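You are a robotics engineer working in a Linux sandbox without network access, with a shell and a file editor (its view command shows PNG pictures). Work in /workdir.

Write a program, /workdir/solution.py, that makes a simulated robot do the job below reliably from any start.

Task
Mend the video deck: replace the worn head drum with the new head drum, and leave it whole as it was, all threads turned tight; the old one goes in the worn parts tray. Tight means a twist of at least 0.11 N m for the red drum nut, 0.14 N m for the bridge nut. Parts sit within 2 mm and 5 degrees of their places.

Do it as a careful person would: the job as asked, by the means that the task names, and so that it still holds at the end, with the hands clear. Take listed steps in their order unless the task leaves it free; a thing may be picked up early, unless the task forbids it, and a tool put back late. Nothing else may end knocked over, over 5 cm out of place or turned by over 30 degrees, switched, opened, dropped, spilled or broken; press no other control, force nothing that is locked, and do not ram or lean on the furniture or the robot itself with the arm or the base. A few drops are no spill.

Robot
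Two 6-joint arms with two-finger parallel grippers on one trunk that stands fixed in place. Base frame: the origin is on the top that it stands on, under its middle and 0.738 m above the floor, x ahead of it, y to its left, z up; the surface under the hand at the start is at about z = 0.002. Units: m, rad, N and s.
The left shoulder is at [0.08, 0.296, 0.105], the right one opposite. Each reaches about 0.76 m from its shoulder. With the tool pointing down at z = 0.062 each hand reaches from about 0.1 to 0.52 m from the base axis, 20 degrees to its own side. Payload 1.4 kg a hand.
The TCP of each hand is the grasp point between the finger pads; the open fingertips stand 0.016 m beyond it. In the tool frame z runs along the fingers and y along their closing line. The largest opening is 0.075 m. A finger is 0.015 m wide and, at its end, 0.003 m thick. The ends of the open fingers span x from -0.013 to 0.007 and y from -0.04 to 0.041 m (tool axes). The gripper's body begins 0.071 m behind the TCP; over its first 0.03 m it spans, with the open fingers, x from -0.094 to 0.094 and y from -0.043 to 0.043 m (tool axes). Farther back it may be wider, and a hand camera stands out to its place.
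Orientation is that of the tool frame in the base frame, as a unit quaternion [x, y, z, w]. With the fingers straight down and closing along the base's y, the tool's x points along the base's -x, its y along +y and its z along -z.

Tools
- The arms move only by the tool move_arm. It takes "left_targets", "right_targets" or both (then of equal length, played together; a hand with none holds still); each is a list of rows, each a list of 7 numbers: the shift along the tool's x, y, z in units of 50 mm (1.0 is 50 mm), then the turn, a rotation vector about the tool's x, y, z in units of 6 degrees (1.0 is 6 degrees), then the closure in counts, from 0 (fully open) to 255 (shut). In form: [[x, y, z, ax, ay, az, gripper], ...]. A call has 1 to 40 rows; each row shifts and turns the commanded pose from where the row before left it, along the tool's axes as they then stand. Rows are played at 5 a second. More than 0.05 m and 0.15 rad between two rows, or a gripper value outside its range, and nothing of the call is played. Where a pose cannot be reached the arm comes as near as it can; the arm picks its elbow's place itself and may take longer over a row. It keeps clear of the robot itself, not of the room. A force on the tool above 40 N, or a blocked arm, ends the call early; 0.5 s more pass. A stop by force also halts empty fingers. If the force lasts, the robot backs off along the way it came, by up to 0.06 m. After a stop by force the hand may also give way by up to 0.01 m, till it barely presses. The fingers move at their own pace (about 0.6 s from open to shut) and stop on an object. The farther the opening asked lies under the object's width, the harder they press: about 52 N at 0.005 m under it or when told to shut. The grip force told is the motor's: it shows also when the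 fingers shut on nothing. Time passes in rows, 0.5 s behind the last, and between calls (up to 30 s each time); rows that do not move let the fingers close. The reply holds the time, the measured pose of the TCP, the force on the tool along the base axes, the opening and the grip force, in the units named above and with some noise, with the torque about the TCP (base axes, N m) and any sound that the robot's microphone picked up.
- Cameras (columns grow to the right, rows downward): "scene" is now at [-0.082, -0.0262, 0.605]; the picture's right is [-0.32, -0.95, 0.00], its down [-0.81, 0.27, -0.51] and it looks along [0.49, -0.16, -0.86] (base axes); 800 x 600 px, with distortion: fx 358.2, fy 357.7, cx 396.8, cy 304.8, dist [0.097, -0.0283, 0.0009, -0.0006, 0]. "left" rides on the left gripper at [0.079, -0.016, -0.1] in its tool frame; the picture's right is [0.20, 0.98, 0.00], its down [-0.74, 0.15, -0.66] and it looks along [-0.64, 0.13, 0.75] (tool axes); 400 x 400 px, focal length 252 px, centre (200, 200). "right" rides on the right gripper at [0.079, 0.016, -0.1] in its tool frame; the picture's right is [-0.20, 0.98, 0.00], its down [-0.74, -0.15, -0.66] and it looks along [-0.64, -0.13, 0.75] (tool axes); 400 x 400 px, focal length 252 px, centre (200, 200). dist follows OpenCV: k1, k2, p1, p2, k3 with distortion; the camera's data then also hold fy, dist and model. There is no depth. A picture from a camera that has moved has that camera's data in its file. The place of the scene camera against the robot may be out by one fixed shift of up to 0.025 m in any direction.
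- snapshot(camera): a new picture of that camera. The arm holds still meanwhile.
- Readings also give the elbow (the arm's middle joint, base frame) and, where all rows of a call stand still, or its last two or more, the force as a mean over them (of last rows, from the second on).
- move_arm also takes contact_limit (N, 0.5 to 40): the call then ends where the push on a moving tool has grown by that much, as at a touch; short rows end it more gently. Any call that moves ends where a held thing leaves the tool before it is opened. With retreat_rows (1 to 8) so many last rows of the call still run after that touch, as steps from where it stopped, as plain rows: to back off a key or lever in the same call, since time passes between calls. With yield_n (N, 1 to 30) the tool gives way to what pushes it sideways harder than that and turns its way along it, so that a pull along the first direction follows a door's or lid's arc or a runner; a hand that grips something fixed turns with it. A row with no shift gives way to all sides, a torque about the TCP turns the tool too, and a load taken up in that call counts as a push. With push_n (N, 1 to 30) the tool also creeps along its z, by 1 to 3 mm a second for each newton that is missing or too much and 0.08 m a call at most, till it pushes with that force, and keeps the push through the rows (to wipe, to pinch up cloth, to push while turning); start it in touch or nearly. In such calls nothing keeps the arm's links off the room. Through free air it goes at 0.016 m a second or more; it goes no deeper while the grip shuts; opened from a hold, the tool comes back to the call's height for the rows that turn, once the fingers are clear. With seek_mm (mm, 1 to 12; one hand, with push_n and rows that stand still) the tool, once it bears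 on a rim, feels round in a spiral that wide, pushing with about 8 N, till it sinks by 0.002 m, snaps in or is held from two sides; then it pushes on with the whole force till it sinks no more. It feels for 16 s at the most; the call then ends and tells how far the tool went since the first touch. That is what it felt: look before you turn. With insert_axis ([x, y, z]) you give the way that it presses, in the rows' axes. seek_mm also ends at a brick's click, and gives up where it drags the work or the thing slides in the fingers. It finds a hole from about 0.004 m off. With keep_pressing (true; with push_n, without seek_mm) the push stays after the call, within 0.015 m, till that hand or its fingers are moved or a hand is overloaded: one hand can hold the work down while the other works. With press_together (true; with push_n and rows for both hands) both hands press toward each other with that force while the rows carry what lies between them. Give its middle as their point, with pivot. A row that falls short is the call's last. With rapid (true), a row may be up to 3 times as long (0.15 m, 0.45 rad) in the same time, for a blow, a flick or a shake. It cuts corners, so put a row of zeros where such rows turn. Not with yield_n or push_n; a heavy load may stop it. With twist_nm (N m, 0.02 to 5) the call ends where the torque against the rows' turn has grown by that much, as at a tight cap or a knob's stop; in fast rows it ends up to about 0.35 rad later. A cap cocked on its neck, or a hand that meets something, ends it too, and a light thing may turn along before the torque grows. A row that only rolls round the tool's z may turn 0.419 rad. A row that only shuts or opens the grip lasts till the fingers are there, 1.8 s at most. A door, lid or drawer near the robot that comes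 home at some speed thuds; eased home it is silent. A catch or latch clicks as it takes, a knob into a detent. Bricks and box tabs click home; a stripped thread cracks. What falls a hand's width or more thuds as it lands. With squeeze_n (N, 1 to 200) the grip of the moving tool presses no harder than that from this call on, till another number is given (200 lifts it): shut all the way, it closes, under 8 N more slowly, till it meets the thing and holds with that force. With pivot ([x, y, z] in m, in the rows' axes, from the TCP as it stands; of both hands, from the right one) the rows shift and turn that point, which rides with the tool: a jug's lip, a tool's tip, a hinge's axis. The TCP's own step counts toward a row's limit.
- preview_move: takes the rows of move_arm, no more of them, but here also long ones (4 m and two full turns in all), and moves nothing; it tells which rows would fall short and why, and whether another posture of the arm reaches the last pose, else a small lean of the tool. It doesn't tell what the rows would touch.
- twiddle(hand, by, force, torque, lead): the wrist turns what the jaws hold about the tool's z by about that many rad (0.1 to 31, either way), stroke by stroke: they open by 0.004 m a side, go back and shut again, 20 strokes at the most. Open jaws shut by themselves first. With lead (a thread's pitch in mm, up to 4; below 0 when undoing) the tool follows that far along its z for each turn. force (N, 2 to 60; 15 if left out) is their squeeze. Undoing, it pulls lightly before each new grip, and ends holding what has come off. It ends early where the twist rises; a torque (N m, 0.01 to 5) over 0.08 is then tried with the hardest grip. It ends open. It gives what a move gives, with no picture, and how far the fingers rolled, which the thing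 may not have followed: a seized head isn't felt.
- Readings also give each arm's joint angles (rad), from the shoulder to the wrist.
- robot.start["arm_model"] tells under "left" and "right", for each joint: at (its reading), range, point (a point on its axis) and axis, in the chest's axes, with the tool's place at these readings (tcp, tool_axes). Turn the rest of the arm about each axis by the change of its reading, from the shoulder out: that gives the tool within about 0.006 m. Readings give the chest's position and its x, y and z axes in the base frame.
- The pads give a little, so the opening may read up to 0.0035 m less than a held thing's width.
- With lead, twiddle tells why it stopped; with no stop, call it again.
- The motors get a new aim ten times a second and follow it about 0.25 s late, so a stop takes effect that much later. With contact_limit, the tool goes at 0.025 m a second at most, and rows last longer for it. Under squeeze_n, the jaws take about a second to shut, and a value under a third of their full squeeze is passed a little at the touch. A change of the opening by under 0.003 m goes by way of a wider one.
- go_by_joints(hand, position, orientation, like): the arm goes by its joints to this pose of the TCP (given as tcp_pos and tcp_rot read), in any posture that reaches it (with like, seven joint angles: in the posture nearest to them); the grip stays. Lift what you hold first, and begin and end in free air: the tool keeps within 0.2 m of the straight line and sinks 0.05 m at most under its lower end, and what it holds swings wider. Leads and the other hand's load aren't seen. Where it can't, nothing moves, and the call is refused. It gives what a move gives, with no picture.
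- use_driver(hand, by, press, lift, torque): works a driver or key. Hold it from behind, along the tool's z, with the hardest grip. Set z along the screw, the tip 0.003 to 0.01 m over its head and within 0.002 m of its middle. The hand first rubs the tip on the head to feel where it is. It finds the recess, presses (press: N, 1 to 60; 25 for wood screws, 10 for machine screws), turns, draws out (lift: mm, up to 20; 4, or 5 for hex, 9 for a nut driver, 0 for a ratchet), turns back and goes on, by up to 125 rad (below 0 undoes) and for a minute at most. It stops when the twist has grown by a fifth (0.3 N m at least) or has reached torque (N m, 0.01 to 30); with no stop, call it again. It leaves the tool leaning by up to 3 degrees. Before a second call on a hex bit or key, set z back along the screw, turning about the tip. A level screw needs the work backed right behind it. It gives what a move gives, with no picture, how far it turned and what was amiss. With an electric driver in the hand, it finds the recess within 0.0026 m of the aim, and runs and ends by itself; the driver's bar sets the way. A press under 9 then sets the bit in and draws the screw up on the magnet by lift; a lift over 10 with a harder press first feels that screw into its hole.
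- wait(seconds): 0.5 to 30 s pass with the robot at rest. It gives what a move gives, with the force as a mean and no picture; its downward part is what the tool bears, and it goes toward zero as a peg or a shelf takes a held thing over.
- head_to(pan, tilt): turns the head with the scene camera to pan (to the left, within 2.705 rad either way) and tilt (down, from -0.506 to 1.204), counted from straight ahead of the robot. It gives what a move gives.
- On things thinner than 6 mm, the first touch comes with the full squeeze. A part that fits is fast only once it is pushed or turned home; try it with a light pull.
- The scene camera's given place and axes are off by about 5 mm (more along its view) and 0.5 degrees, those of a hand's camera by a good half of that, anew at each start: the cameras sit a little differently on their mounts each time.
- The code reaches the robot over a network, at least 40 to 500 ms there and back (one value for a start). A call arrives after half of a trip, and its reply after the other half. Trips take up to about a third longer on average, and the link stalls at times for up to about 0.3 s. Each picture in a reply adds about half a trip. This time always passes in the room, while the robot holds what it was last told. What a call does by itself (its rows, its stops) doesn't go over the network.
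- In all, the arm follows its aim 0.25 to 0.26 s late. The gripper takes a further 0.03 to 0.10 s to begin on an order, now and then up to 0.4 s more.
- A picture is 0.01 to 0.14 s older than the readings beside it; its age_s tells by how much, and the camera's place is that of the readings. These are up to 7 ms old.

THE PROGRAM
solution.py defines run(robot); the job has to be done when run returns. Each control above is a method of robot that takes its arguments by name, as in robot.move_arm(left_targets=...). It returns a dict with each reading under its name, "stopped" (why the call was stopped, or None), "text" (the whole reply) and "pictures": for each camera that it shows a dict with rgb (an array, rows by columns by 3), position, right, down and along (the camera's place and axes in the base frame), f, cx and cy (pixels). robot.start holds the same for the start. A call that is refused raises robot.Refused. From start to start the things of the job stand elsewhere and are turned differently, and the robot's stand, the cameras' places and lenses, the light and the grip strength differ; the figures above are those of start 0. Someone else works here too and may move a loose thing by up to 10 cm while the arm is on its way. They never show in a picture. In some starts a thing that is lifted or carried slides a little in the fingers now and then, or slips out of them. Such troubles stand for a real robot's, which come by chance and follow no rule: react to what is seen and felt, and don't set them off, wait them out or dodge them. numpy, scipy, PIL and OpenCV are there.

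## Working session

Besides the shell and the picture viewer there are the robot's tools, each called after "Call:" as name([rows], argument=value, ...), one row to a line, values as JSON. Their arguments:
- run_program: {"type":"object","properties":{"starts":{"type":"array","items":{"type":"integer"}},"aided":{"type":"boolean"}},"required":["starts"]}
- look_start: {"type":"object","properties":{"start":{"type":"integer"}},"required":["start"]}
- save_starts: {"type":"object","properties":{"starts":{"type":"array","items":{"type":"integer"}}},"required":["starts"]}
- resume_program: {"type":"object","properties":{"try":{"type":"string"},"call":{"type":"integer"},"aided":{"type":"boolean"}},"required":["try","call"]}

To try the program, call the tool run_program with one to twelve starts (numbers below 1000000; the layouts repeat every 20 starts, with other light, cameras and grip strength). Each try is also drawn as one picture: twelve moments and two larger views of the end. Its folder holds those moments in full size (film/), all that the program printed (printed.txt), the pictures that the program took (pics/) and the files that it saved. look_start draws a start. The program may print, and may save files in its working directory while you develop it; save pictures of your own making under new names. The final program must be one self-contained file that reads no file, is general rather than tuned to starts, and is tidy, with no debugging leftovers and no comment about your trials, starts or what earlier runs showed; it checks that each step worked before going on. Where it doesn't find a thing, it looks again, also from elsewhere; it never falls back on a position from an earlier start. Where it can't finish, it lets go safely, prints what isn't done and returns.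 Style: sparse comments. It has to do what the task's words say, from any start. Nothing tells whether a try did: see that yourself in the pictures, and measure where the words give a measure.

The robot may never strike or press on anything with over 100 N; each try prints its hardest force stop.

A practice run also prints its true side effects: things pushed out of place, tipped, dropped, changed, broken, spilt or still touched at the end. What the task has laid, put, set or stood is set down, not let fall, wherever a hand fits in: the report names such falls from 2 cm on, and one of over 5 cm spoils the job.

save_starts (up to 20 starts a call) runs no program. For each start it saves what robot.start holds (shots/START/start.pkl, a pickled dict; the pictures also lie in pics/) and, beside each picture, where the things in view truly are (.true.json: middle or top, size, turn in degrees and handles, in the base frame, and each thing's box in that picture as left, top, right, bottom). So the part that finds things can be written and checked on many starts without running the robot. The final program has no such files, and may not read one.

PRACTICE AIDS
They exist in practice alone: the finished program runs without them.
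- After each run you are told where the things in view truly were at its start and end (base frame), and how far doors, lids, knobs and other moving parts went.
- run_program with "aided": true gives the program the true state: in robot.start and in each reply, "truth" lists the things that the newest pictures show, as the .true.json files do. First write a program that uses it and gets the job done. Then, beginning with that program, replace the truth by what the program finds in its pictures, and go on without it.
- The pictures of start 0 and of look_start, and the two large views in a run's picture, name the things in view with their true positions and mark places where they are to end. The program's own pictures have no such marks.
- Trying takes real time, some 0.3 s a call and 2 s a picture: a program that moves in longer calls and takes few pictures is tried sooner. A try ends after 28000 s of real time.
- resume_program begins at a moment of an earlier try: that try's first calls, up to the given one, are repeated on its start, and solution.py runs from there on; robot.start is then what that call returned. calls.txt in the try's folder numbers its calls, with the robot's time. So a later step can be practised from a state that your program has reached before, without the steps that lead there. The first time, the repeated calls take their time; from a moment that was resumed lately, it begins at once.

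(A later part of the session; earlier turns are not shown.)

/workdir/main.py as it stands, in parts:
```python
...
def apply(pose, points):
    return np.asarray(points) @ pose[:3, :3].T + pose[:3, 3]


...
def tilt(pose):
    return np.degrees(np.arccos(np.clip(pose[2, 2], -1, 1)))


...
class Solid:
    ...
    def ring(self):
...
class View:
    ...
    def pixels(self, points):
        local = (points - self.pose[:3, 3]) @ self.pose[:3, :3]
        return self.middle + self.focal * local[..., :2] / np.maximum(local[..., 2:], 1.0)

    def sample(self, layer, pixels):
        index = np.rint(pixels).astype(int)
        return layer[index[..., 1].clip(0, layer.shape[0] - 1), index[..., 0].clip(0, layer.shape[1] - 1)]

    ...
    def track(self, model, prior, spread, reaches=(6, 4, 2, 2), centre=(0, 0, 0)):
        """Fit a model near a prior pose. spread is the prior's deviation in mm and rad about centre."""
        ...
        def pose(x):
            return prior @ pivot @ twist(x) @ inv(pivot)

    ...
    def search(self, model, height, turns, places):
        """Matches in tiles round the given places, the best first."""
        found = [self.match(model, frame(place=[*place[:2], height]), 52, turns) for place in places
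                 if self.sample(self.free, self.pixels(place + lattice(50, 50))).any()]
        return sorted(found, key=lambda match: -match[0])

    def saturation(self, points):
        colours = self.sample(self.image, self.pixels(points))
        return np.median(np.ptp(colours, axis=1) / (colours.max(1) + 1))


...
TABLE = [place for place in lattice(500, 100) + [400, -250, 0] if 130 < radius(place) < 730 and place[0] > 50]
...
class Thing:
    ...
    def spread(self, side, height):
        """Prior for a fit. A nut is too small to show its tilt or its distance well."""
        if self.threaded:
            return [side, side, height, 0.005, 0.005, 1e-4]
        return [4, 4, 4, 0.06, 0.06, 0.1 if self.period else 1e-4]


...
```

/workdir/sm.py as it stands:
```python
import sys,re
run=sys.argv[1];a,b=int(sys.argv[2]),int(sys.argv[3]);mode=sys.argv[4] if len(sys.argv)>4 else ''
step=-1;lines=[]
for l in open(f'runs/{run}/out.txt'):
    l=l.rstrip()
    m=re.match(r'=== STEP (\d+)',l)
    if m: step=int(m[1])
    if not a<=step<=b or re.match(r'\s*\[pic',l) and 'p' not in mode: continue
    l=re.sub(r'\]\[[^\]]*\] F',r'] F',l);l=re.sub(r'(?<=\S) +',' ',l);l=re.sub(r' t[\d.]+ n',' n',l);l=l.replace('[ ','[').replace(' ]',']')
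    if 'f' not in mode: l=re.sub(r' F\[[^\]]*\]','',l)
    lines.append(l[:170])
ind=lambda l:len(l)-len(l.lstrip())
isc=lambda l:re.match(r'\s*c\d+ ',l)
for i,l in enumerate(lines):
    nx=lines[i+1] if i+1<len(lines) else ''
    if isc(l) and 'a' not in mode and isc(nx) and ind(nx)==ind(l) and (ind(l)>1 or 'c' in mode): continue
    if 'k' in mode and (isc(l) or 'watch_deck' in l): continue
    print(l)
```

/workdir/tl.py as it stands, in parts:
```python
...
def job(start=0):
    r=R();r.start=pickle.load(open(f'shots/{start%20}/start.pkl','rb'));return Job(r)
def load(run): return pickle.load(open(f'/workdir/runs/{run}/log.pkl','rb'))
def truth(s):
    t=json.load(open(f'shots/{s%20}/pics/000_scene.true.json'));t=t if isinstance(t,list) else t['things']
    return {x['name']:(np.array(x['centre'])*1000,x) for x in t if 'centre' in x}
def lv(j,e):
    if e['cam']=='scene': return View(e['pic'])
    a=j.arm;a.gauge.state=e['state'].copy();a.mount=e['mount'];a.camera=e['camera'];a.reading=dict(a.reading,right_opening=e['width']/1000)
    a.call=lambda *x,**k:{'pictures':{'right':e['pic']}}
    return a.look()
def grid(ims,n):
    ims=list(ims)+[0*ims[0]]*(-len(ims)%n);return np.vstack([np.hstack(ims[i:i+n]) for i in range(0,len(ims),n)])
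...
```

```bash
cd /workdir; python3 sm.py 022_start43 0 0 kp | grep -v "^ *c[0-9]" | sed -n 1,90p | cut -c1-170
```

```text
=== STEP 0 find the deck, the tray and the new head drum call 0 t 0.0 real 0
 [pic 0 call 2]
place_camera True [0.98] [75.6 14.2 -100.5]
find_deck
 overview
  [pic 1 call 5]
 [pic 2 call 7]
 [pic 3 call 9]
 [pic 4 call 11]
 [pic 5 call 13]
 [pic 6 call 15]
 [pic 7 call 17]
 plan first bridge nut 19 60 0
 plan second bridge nut 5 60 9
 plan bridge -34 0 0
 plan drum nut 11 60 0
 plan rotor -34 0 0
 plan worn head drum -34 0 0
 plan new head drum -34 0 0
map_table
 [pic 8 call 19]
 [pic 9 call 21]
locate new head drum
 overview
  [pic 10 call 24]
 candidates new head drum []
 [pic 11 call 26]
 candidates new head drum []
 [pic 12 call 28]
 candidates new head drum []
 [pic 13 call 30]
 candidates new head drum []
 [pic 14 call 32]
 candidates new head drum []
 [pic 15 call 34]
 candidates new head drum []
 [pic 16 call 36]
 candidates new head drum []
 [pic 17 call 38]
 candidates new head drum []
 overview
  [pic 18 call 41]
 candidates new head drum []
 overview
  [pic 19 call 44]
 candidates new head drum []
 !! MISHAP the new head drum is not in sight call 44
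recover
 [pic 20 call 50]
place_camera True [0.49, 0.26, 0.51, 0.23, 0.38, 0.19, 0.73, 0.19, 0.95] [75.6 14.3 -100.5]
find_deck
 overview
  [pic 21 call 53]
 [pic 22 call 55]
 [pic 23 call 57]
 [pic 24 call 59]
 [pic 25 call 61]
 [pic 26 call 63]
 [pic 27 call 65]
 plan first bridge nut 19 60 0
 plan second bridge nut 4 60 9
 plan bridge -34 0 0
 plan drum nut 11 60 0
 plan rotor -34 0 0
 plan worn head drum -34 0 0
 plan new head drum -34 0 0
map_table
 [pic 28 call 67]
 [pic 29 call 69]
locate new head drum
 overview
  [pic 30 call 72]
 candidates new head drum []
 [pic 31 call 74]
 candidates new head drum []
 [pic 32 call 76]
 candidates new head drum []
 [pic 33 call 78]
 candidates new head drum []
 [pic 34 call 80]
 candidates new head drum []
 [pic 35 call 82]
 candidates new head drum []
 [pic 36 call 84]
 candidates new head drum []
 [pic 37 call 86]
 candidates new head drum []
 overview
  [pic 38 call 89]
 candidates new head drum []
```

View /workdir/runs/022_start43/film.png

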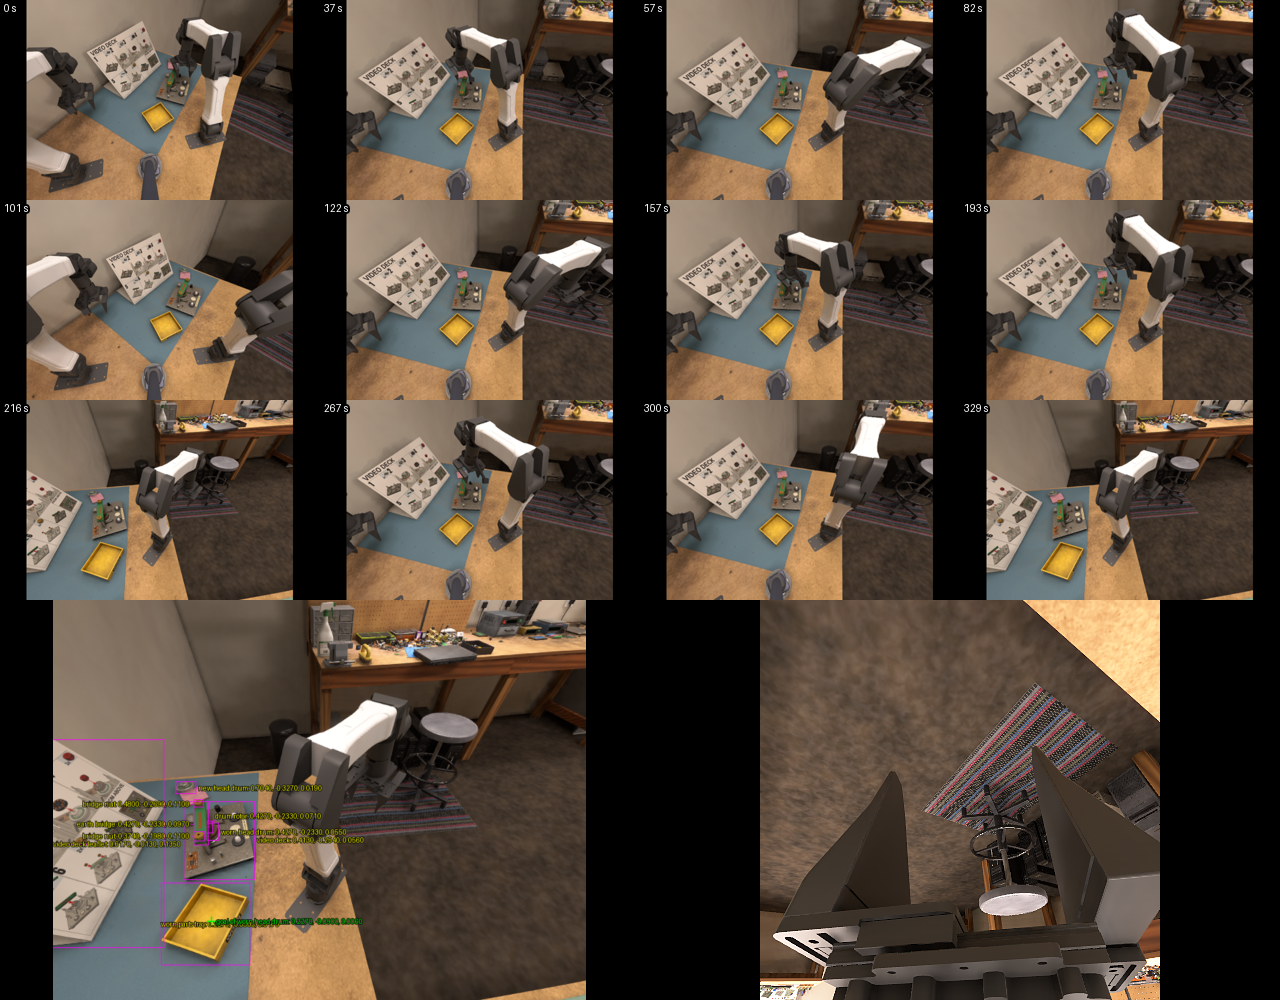

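```bash
cd /workdir; cat > t13.py <<'E'
from tl import *
j=job(3);L=load('022_start43');ims=[]
for k in (4,10,11,12):
    v=lv(j,L[k]);p=v.pixels(np.array([704,-327,19.]));print(k,p)
    im=np.ascontiguousarray(L[k]['pic']['rgb'][...,::-1])
    c=np.clip(p,60,np.array(im.shape[1::-1])-60).astype(int)
    ims.append(cv2.resize(im[c[1]-60:c[1]+60,c[0]-60:c[0]+60],(400,400),interpolation=cv2.INTER_CUBIC))
    ims.append(cv2.resize(im,(400,400)))
    for sc,start in v.search(j.new.model,4,j.new.turns,TABLE)[:4]:
        f=v.track(j.new.model,start,j.new.spread(5,6),(4,3,2));print('   ',round(sc,2),start[:3,3],round(f.share,2),f.pose[:3,3],round(tilt(f.pose)),v.saturation(apply(start,j.new.model[0].ring()[0]*1.5)))
cv2.imwrite('v/a.png',grid(ims,4))
E
OMP_NUM_THREADS=1 python3 t13.py
```

```text
4 [159.75 198.96]
    0.39 [ 440.29 -237.18    4.  ] 0.24 [ 440.44 -236.9     3.34] 0 0.41463414
    0.38 [ 605.55 -288.88    4.  ] 0.19 [ 605.16 -289.48    3.72] 1 0.34264433
    0.34 [ 710.61 -325.24    4.  ] 0.57 [ 710.71 -326.85    3.23] 3 0.19826408
    0.28 [ 568.06 -323.87    4.  ] 0.13 [ 568.2  -324.21    4.06] 0 0.31698564
10 [335.27 208.81]
    0.53 [ 455.04 -240.01    4.  ] 0.45 [ 455.25 -238.22    3.32] 1 0.2934003
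    0.47 [ 561.15 -311.15    4.  ] 0.24 [ 562.21 -309.83    4.5 ] 1 0.23937547
    0.42 [ 295.81 -129.04    4.  ] 0.22 [ 292.91 -127.62    1.91] 0 0.09822212
    0.38 [266.79 -41.7    4.  ] 0.17 [266.62 -42.46   3.8 ] 0 0.12859899
11 [257.67 148.22]
    0.56 [ 706.92 -325.78    4.  ] 0.88 [ 706.73 -325.66    3.28] 6 0.14913246
    0.35 [ 533.05 -234.75    4.  ] 0.28 [ 533.08 -234.23    4.44] 2 0.13466519
    0.3 [ 748.58 -116.37    4.  ] 0.46 [ 748.06 -114.28    4.31] 2 0.29217172
    0.16 [ 585.2  -300.33    4.  ] 0.08 [ 586.06 -300.63    4.75] 0 0.14084817
12 [446.12  82.53]
    0.26 [ 369.87 -753.35    4.  ] 0.27 [ 369.84 -753.49    4.37] 0 0.43739128
    0.24 [ 349.8  -723.44    4.  ] 0.34 [ 350.72 -724.33    5.14] 1 0.54113793
    0.18 [ 467.97 -750.      4.  ] 0.31 [ 466.73 -751.21    3.56] 1 0.4473684
    0.17 [ 347.33 -700.12    4.  ] 0.2 [ 347.95 -699.58    3.54] 1 0.5492228
```

View /workdir/v/a.png

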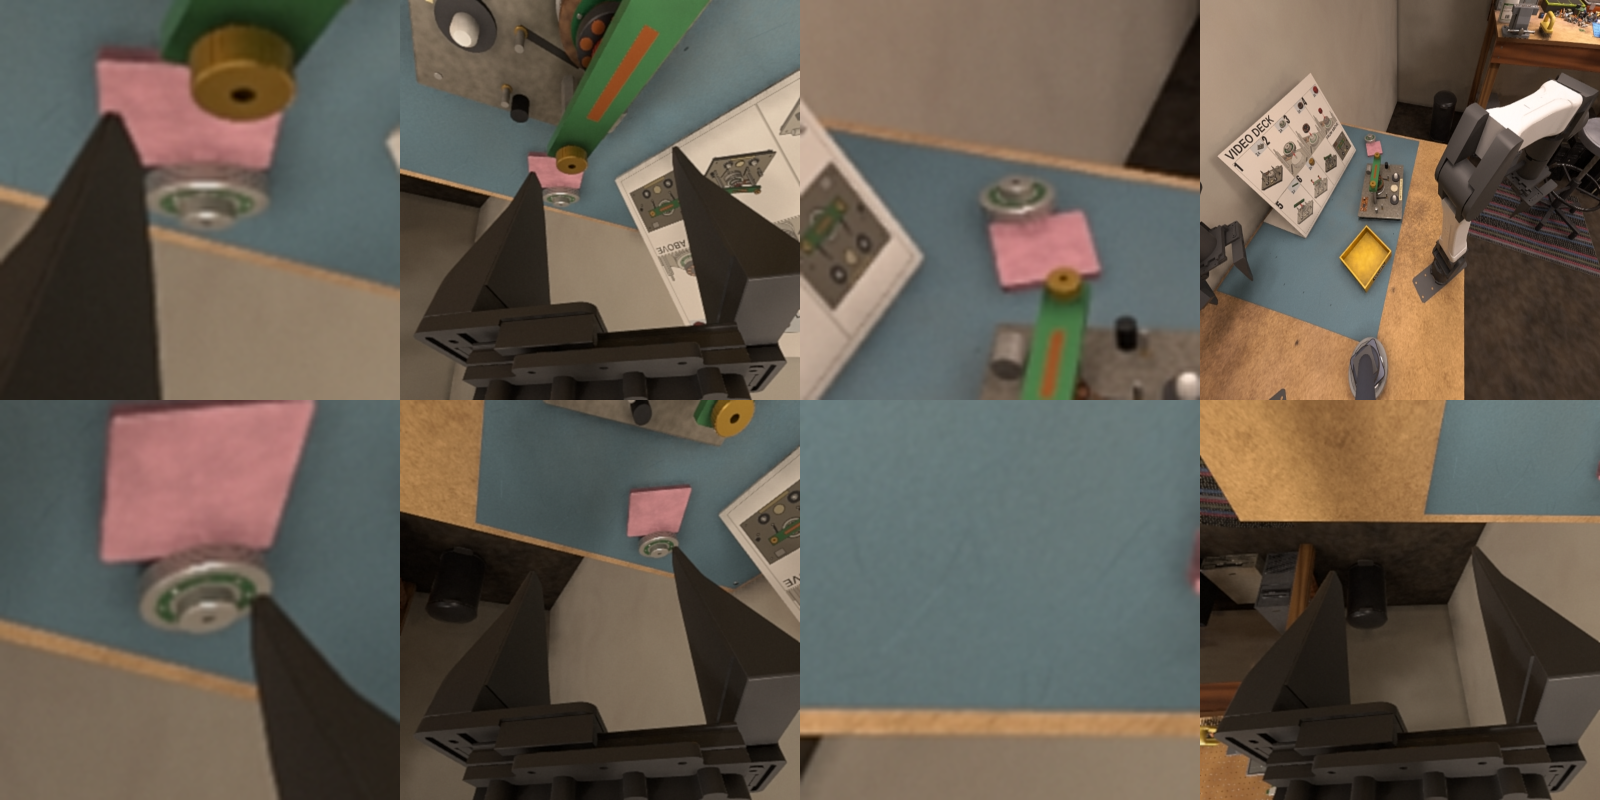

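```bash
cd /workdir; grep -n -B12 -A14 "held thing left" runs/022_start45/out.txt | sed -n 1,34p | cut -c1-200; echo; grep -n -B10 -A10 "slipped out" runs/022_start56/out.txt | cut -c1-200;  grep -n -B6 -A14 "held thing left" runs/022_start56/out.txt | sed -n 1,30p | cut -c1-200
```

```text
496- correct miss [-0.4  1.4 -3.1  0.3] trim [-0.3  1.2 -2.8  0.2]
497- c325 t684.5 n1 deck[ 169.8 -101.    12. ] h-9.8 l1.6 lag[-0.  -1.1  3. ][-0.2 -0.2 -0.4] F[1.7, -0.5, 1.2] Mz0.03 w57.8
498- correct miss [ 0.3 -0.1 -0.3  0.1] trim [-0.   1.2 -3.1  0.4]
499- [pic 65 call 326]
500- sight rotor True [0.85] guess [ 449.6 -438.3    3.5] -> [ 449.7 -438.1    3.2] [ -0.5  -0.1 -27.2]
501- c327 t686.2 n1 deck[ 169.5 -101.7   10.7] h-9.5 l1.5 lag[-0.7 -1.3  1.7][-0.2 -0.1 -0. ] F[0.9, -0.9, 0.8] Mz0.03 w40.5
502-  [pic 66 call 328]
503- carry rotor [0.84] [-3.7  0.2 16.3] [-179.2   -1.7 -162.4]
504- c329 t687.8 n4 deck[ 169.1 -101.5   36.5] h-9.6 l0.9 lag[-0.8 -0.9 -5.1][ 0.   0.6 -0.1] F[-0.5, -0.1, -2.9] Mz0.0 w40.5
505- [pic 67 call 330]
506- check_grip None [0.87, 0.87, 0.87, 0.07] [-3.5  0.1 16.3] [-179.7   -2.2 -162.5]
507-insert rotor
508:  >> stopped in row 15 (right hand): the held thing left the tool; the commanded pose is now the measured one
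509-  c331 t691.9 n18 deck[ 57.4  -1.1 145.1] h-39.6 l8.9 lag[0. 0. 0.][0. 0. 0.] F[5.2, 1.4, 2.4] Mz-0.07 w6.5
510:  !! MISHAP the arm stopped: stopped in row 15 (right hand): the held thing left the tool; the commanded pose is now the measured one call 331
511-recover
512- c333 t694.5 n1 deck[ 58.3  -1.  145.2] h-39.6 l8.9 lag[ 0.6 -0.7  0.1][0. 0. 0.] F[1.2, -0.2, 0.5] Mz-0.03 w13.9
513- c334 t695.8 n3 deck[ 59.2  -2.  165.4] h-39.3 l12.0 lag[ 0.5 -1.9 -4.4][-0.1  0.9  0.1] F[-1.0, 0.1, -2.7] Mz-0.02 w13.9
514- c335 t697.1 n3 deck[ 59.3  -1.9 165.5] h-39.3 l12.0 lag[ 0.6 -1.9 -4.3][-0.1  0.9  0.1] F[-0.1, -0.5, -1.1] Mz-0.02 w13.9
515-pick rotor
516- c337 t699.2 n1 deck[ 59.1  -1.6 165.7] h-39.2 l12.0 lag[0.1 0.3 0.2][-0.  -0.   0.1] F[0.6, 0.3, 0.0] Mz-0.03 w75.1
517- locate rotor
518-  c338 t702.1 n10 deck[ 60.9  -0.2 126.4] h1.0 l8.4 lag[ 0.8 -1.2  1.6][ 0.1 -0.4 -0.6] F[-7.6, -0.3, -3.6] Mz-0.09 w75.1
519-  [pic 68 call 339]
520-  sight rotor False [0.08, 0.11, 0.1, 0.11, 0.07, 0.09, 0.11, 0.12, 0.12] guess [ 463.3 -289.3    1. ] -> 
521-  c340 t704.6 n3 deck[ 59.6   0.7 164.4] h1.3 l13.5 lag[ 0.9  0.4 -5.1][ 0.1  0.5 -0.2] F[0.6, -0.4, -1.0] Mz0.0 w75.1
522-  [pic 69 call 341]
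523-  candidates rotor []
524-  overview

144-  c102 t361.2 n2 deck[ 65.3  23.3 123. ] h69.4 l2.5 lag[-0.2 -2.1 -3.7][-0.4  0.1 -0.3] F[-1.3, 0.3, -1.5] Mz0.0 w20.8
145- comes_away True
146-  [pic 21 call 103]
147- carry second bridge nut [0.87] [-5.  -0.5 17.7] [ 177.9   -1.4 -126.6]
148-draw_off second bridge nut
149- c104 t363.2 n2 deck[ 64.9  23.4 132.3] h69.4 l2.7 lag[-0.5 -1.7 -1.5][-0.4 -0.1 -0.3] F[-7.7, -2.7, -3.9] Mz0.06 w20.8
150-park second bridge nut
151- choose_spot [ 267. -393.    1.] [  0.    0.  -77.6]
152- c105 t369.8 n28 deck[  58.  -198.1   28. ] h-23.7 l2.8 lag[ 1.  -1.2  3. ][-0.  -0.4  0.5] F[0.1, 0.7, 1.8] Mz0.04 w15.1
153- [pic 22 call 106]
154:  !! MISHAP the second bridge nut slipped out call 106
155-recover
156- c108 t373.8 n1 deck[  57.3 -198.5   26.3] h-24.0 l2.6 lag[ 0.2 -1.   1.2][ 0.  -0.1  0.2] F[-0.4, 0.0, 0.2] Mz0.02 w14.0
157- c109 t375.4 n3 deck[  56.2 -198.6   48.4] h-24.0 l2.2 lag[-0.7 -0.3 -1.7][0.2 0.2 0.2] F[0.4, 0.4, -1.0] Mz0.01 w14.0
158- c110 t377.6 n6 deck[  55.5 -198.5  143.7] h-24.1 l2.3 lag[-1.1  0.3 -1.9][0.2 0.2 0.1] F[0.5, 0.9, -1.3] Mz-0.01 w14.0
159-pick second bridge nut
160- c111 t379.1 n1 deck[  55.3 -198.2  144.7] h-23.9 l2.4 lag[-1.1  0.7 -0.9][0.1 0.1 0.3] F[-0.4, -0.8, -0.8] Mz0.04 w74.8
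161- locate second bridge nut
162-  c112 t381.1 n5 deck[  60.6 -198.    76.8] h-24.4 l0.6 lag[ 0.7 -0.3  2.3][-0.2 -0.6  0. ] F[1.1, -1.0, 1.4] Mz0.03 w74.8
163-  [pic 23 call 113]
164-  sight second bridge nut True [0.96] guess [ 267.1 -394.1    1. ] -> [ 269.3 -393.7    1. ] [ -0.    0.  -77.4]
348- c237 t653.8 n2 deck[ 0.3 24.8 70.5] h-44.2 l0.3 lag[-0.1  0.3 -5.5][-0.1  0.3 -0. ] F[1.0, 0.4, -2.5] Mz0.01 w61.3
349- c238 t655.1 n2 deck[ 0.4 24.9 78. ] h-44.2 l0.3 lag[ 0.1  0.3 -5. ][-0.1  0.3 -0. ] F[-1.3, 0.2, -2.4] Mz0.0 w61.3
350- c239 t656.5 n2 deck[ 0.4 25.  84.2] h-44.2 l0.4 lag[ 0.2  0.2 -5.8][-0.1  0.4 -0. ] F[-0.4, 0.3, -2.0] Mz0.0 w61.3
351- c240 t657.9 n2 deck[ 0.4 24.7 91.2] h-44.2 l0.3 lag[-0.   0.2 -5.8][-0.1  0.3 -0. ] F[0.8, -0.4, -1.4] Mz-0.02 w61.3
352- c241 t659.2 n2 deck[ 0.9 25.3 99.1] h-44.2 l0.3 lag[ 0.8  0.3 -4.9][-0.1  0.3 -0. ] F[-0.4, -0.5, -2.7] Mz-0.02 w61.3
353-locate tray
354: >> stopped in row 18 (right hand): the held thing left the tool; the commanded pose is now the measured one
355- c242 t663.8 n30 deck[-152.8   17.2  144.3] h17.5 l0.3 lag[0. 0. 0.][0. 0. 0.] F[0.0, 1.4, 1.1] Mz0.03 w24.6
356: !! MISHAP the arm stopped: stopped in row 18 (right hand): the held thing left the tool; the commanded pose is now the measured one call 242
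357-recover
358- c244 t667.3 n1 deck[-152.7   18.1  144.5] h17.3 l0.3 lag[0.7 0.6 0.2][ 0.  -0.1 -0.2] F[-0.7, 0.8, 0.2] Mz-0.05 w14.0
359- c245 t668.9 n3 deck[-151.2   19.   166.6] h17.1 l3.5 lag[ 2.4  0.3 -2.7][-0.2  0.2 -0.5] F[3.4, 4.2, 1.8] Mz-0.06 w14.0
360- c246 t670.5 n3 deck[-151.2   18.9  166.8] h17.2 l3.6 lag[ 2.3  0.2 -2.5][-0.1  0.1 -0.4] F[-0.4, 0.8, -0.8] Mz-0.01 w14.0
361-pick worn head drum
362- c248 t673.2 n1 deck[-151.6   18.7  166.8] h17.3 l3.4 lag[-0.4  0.2 -0.1][-0.1  0.1  0.1] F[-0.3, 0.0, 0.3] Mz-0.02 w74.5
363- locate worn head drum
364-  c249 t676.0 n9 deck[-152.8   17.6   77.6] h45.2 l0.5 lag[-0.2 -0.   3.4][ 0.4 -0.2 -0.3] F[2.6, 3.3, 2.3] Mz-0.03 w74.5
365-  [pic 48 call 250]
366-  sight worn head drum False [0.15, 0.17, 0.13, 0.2, 0.14, 0.22, 0.19, 0.18, 0.17] guess [265.3 -91.    1. ] -> 
367-  c251 t679.0 n5 deck[-152.3   16.8  166.6] h45.4 l3.4 lag[-0.2 -0.9 -2.7][-0.4  0.5 -0.1] F[0.4, 1.7, 1.0] Mz0.01 w74.5
368-  [pic 49 call 252]
369-  candidates worn head drum []
370-  overview
```

View /workdir/runs/022_start56/film.png

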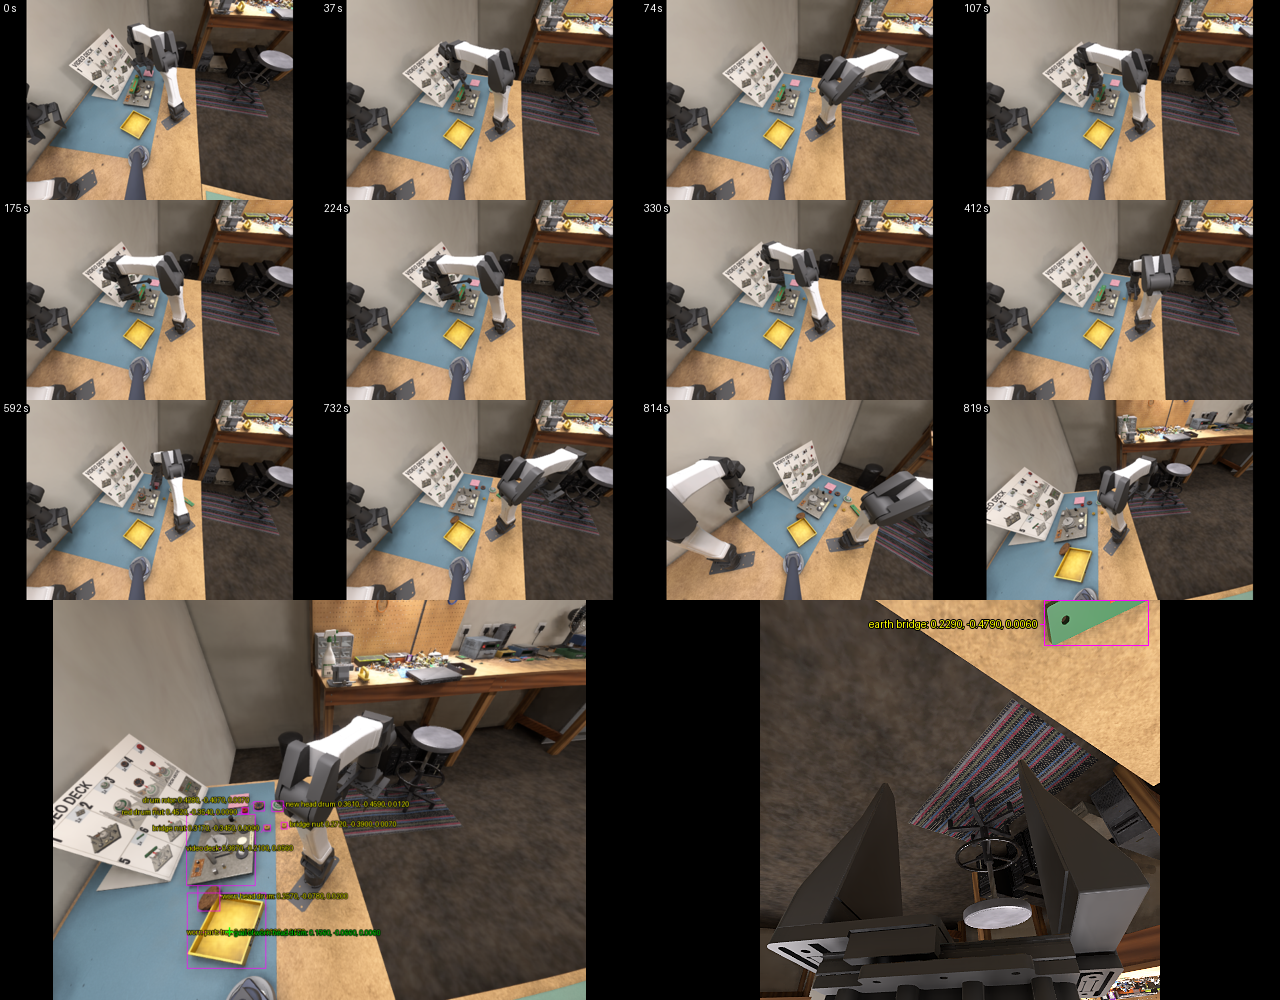

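```bash
cd /workdir; cat > t14.py <<'E'
from tl import *
ims=[]
def crop(v,p,r):
    c=v.pixels(p);d=np.linalg.norm(p-v.pose[:3,3]);h=r*v.focal/d*1.7
    if not v.sample(v.free,c): return None
    M=np.array([[100/h,0,100-c[0]*100/h],[0,100/h,100-c[1]*100/h]])
    return d,cv2.warpAffine(v.image[...,::-1].astype(np.uint8),M,(200,200),flags=cv2.INTER_CUBIC)
rows=[]
for s in (12,16,17,2,4,7,10,13,15):
    j=job(s);L=load(f'021_start{s}');seen={}
    for e in L[-14:]:
        for t in e['truth'] or []:
            if 'centre' in t and any(k in t['name'] for k in ('nut','rotor','worn head','bridge')):
                seen[(t['name'],tuple(np.round(t['centre'],2)))]=t
    vs=[lv(j,e) for e in L[-14:-1]]
    for t in seen.values():
        if t['tilt']>30:
            print(s,t['name'],t['centre'],t['tilt'],{k:t[k] for k in t if k not in('name','centre','tilt','box')})
            r=31 if 'worn' in t['name'] else 21 if 'rotor' in t['name'] else 13
            cs=sorted([c for c in (crop(v,np.array(t['centre'])*1000,r) for v in vs) if c],key=lambda c:c[0])[:4]
            ims+= [c[1] for c in cs]+[np.zeros((200,200,3),np.uint8)]*(4-len(cs))
for run,p,r in (('020_start14',(505,-221,43),21),('022_start45',(453,-376,20),21),('022_start56',(257,-78,20),31)):
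    j=job(int(run.split('start')[1]));L=load(run);vs=[lv(j,e) for e in L[-13:] if e['cam']!='scene']
    cs=sorted([c for c in (crop(v,np.array(p,float),r) for v in vs) if c],key=lambda c:c[0])[:4]
    ims+= [c[1] for c in cs]+[np.zeros((200,200,3),np.uint8)]*(4-len(cs))
cv2.imwrite('v/a.png',grid(ims,8))
E
OMP_NUM_THREADS=1 python3 t14.py | cut -c1-260
```

```text
12 drum rotor [0.434, -0.244, 0.047] 90 {'size': [0.042, 0.042, 0.01], 'yaw': -177.0, 'foot_top_z': [0.018, 0.076]}
12 red drum nut [0.489, -0.311, 0.014] 90 {'size': [0.024, 0.024, 0.014], 'yaw': 123.0, 'foot_top_z': [-0.003, 0.031]}
12 bridge nut [0.268, -0.361, 0.007] 180 {'size': [0.022, 0.022, 0.014], 'yaw': -57.0, 'foot_top_z': [0.0, 0.014]}
12 worn head drum [0.434, -0.194, 0.04] 165 {'size': [0.062, 0.062, 0.022], 'yaw': -153.0, 'foot_top_z': [0.021, 0.059]}
16 red drum nut [0.386, -0.175, 0.088] 92 {'size': [0.024, 0.024, 0.014], 'yaw': -45.0, 'foot_top_z': [0.074, 0.102]}
16 bridge nut [0.392, -0.063, 0.009] 180 {'size': [0.022, 0.022, 0.014], 'yaw': -119.0, 'foot_top_z': [0.002, 0.016]}
4 bridge nut [0.529, -0.176, 0.013] 90 {'size': [0.022, 0.022, 0.014], 'yaw': 69.0, 'foot_top_z': [-0.002, 0.028]}
7 bridge nut [0.412, -0.321, 0.033] 180 {'size': [0.022, 0.022, 0.014], 'yaw': -169.0, 'foot_top_z': [0.026, 0.04]}
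10 bridge nut [0.234, -0.217, 0.037] 90 {'size': [0.022, 0.022, 0.014], 'yaw': -37.0, 'foot_top_z': [0.023, 0.051]}
13 bridge nut [0.436, -0.117, 0.013] 90 {'size': [0.022, 0.022, 0.014], 'yaw': -118.0, 'foot_top_z': [-0.002, 0.029]}
15 red drum nut [0.433, -0.248, 0.088] 92 {'size': [0.024, 0.024, 0.014], 'yaw': -14.0, 'foot_top_z': [0.074, 0.102]}
15 bridge nut [0.451, -0.324, 0.036] 46 {'size': [0.022, 0.022, 0.014], 'yaw': -56.0, 'foot_top_z': [0.02, 0.052]}
```

View /workdir/v/a.png

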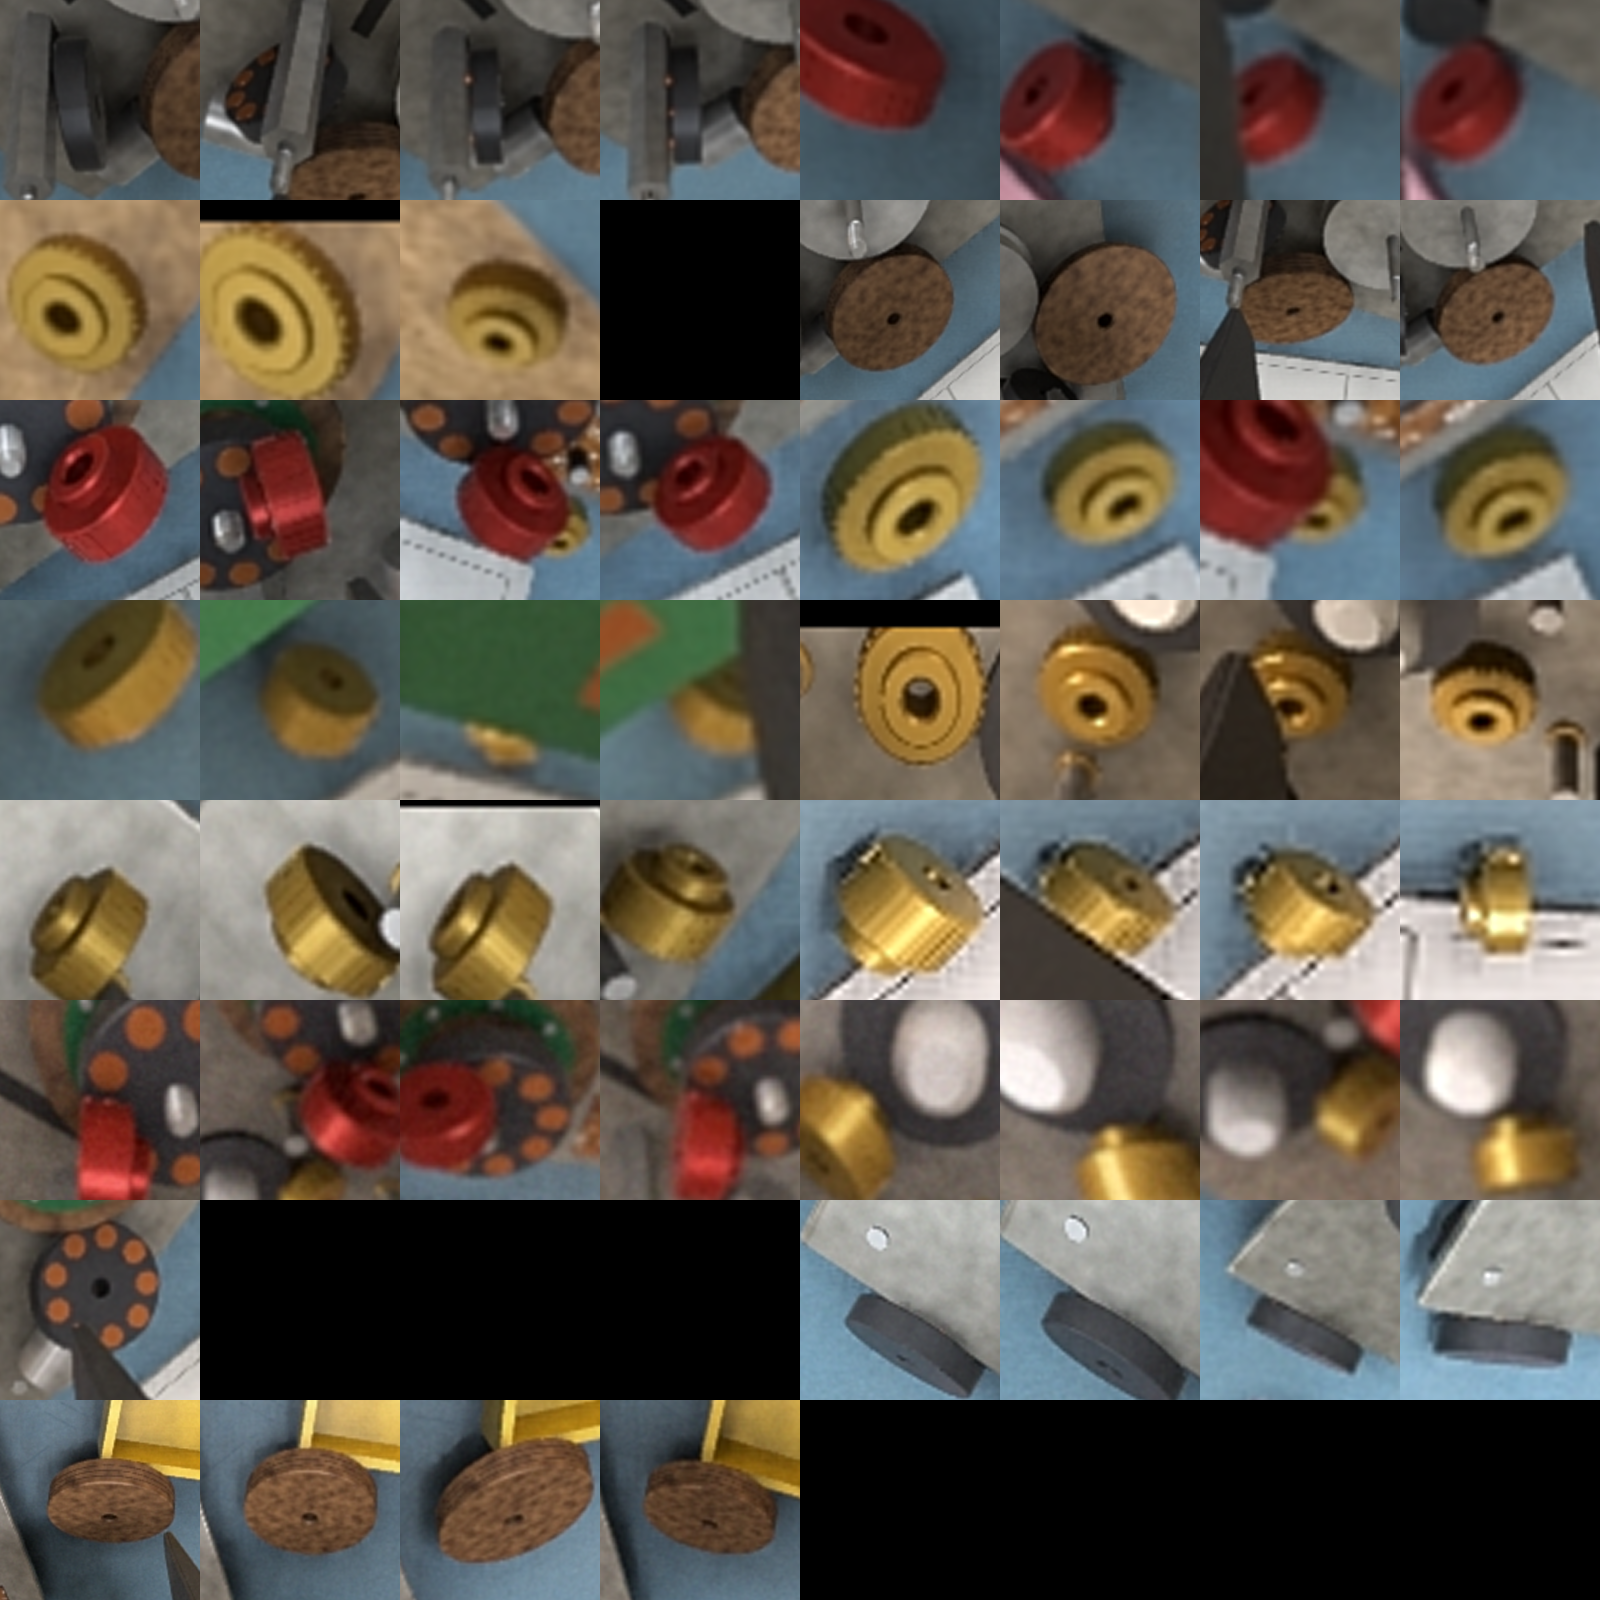

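```bash
cd /workdir; cat > t15.py <<'E'
from tl import *
for s in range(20):
    t=truth(s).get('video deck leaflet');d=truth(s)['video deck']
    print(s,t and {k:v for k,v in t[1].items() if k not in('name',)})
ims=[]
for r in ('022_start40','022_start41','022_start42','022_start43','022_start44','022_start45'):
    L=load(r);ims.append(cv2.resize(np.ascontiguousarray(L[1]['pic']['rgb'][...,::-1]),(640,480)))
cv2.imwrite('v/a.png',grid(ims,3))
E
OMP_NUM_THREADS=1 python3 t15.py | cut -c1-220
```

```text
0 {'centre': [0.607, -0.055, 0.135], 'size': [0.42, 0.193, 0.265], 'yaw': -43.0, 'tilt': 0, 'foot_top_z': [0.002, 0.267], 'box': [167, 4, 392, 274]}
1 {'centre': [0.557, 0.052, 0.135], 'size': [0.42, 0.193, 0.265], 'yaw': -49.0, 'tilt': 0, 'foot_top_z': [0.002, 0.267], 'box': [234, 103, 429, 313]}
2 {'centre': [0.642, -0.137, 0.135], 'size': [0.42, 0.193, 0.265], 'yaw': -40.0, 'tilt': 0, 'foot_top_z': [0.002, 0.267], 'box': [174, 25, 369, 275]}
3 {'centre': [0.617, -0.013, 0.135], 'size': [0.42, 0.193, 0.265], 'yaw': -49.0, 'tilt': 0, 'foot_top_z': [0.002, 0.267], 'box': [262, 48, 448, 260]}
4 {'centre': [0.671, -0.142, 0.135], 'size': [0.42, 0.193, 0.265], 'yaw': -48.0, 'tilt': 0, 'foot_top_z': [0.002, 0.267], 'box': [215, -4, 428, 246]}
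5 {'centre': [0.563, -0.037, 0.135], 'size': [0.42, 0.193, 0.265], 'yaw': -42.0, 'tilt': 0, 'foot_top_z': [0.002, 0.267], 'box': [107, -10, 382, 297]}
6 {'centre': [0.508, 0.021, 0.135], 'size': [0.42, 0.193, 0.265], 'yaw': -53.0, 'tilt': 0, 'foot_top_z': [0.002, 0.267], 'box': [128, 173, 365, 395]}
7 {'centre': [0.592, -0.053, 0.135], 'size': [0.42, 0.193, 0.265], 'yaw': -44.0, 'tilt': 0, 'foot_top_z': [0.002, 0.267], 'box': [149, 109, 373, 353]}
8 {'centre': [0.576, -0.013, 0.135], 'size': [0.42, 0.193, 0.265], 'yaw': -42.0, 'tilt': 0, 'foot_top_z': [0.002, 0.267], 'box': [125, 182, 339, 394]}
9 {'centre': [0.606, -0.095, 0.135], 'size': [0.42, 0.193, 0.265], 'yaw': -43.0, 'tilt': 0, 'foot_top_z': [0.002, 0.267], 'box': [151, 44, 374, 306]}
10 {'centre': [0.606, -0.056, 0.135], 'size': [0.42, 0.193, 0.265], 'yaw': -43.0, 'tilt': 0, 'foot_top_z': [0.002, 0.267], 'box': [-7, 39, 283, 327]}
11 {'centre': [0.583, -0.047, 0.135], 'size': [0.42, 0.193, 0.265], 'yaw': -43.0, 'tilt': 0, 'foot_top_z': [0.002, 0.267], 'box': [73, 91, 318, 342]}
12 {'centre': [0.496, -0.009, 0.135], 'size': [0.42, 0.193, 0.265], 'yaw': -34.0, 'tilt': 0, 'foot_top_z': [0.002, 0.267], 'box': [86, 125, 312, 371]}
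13 {'centre': [0.514, -0.044, 0.135], 'size': [0.42, 0.193, 0.265], 'yaw': -38.0, 'tilt': 0, 'foot_top_z': [0.002, 0.267], 'box': [-16, 127, 252, 397]}
14 {'centre': [0.558, -0.031, 0.135], 'size': [0.42, 0.193, 0.265], 'yaw': -44.0, 'tilt': 0, 'foot_top_z': [0.002, 0.267], 'box': [172, 61, 378, 294]}
15 {'centre': [0.61, -0.104, 0.135], 'size': [0.42, 0.193, 0.265], 'yaw': -41.0, 'tilt': 0, 'foot_top_z': [0.002, 0.267], 'box': [305, 9, 478, 253]}
16 {'centre': [0.618, -0.132, 0.135], 'size': [0.42, 0.193, 0.265], 'yaw': -48.0, 'tilt': 0, 'foot_top_z': [0.002, 0.267], 'box': [272, 61, 446, 284]}
17 {'centre': [0.53, 0.018, 0.135], 'size': [0.42, 0.193, 0.265], 'yaw': -42.0, 'tilt': 0, 'foot_top_z': [0.002, 0.267], 'box': [159, 184, 368, 401]}
18 {'centre': [0.542, 0.012, 0.135], 'size': [0.42, 0.193, 0.265], 'yaw': -50.0, 'tilt': 0, 'foot_top_z': [0.002, 0.267], 'box': [242, 62, 449, 289]}
19 {'centre': [0.603, -0.039, 0.135], 'size': [0.42, 0.193, 0.265], 'yaw': -39.0, 'tilt': 0, 'foot_top_z': [0.002, 0.267], 'box': [48, 119, 285, 355]}
```

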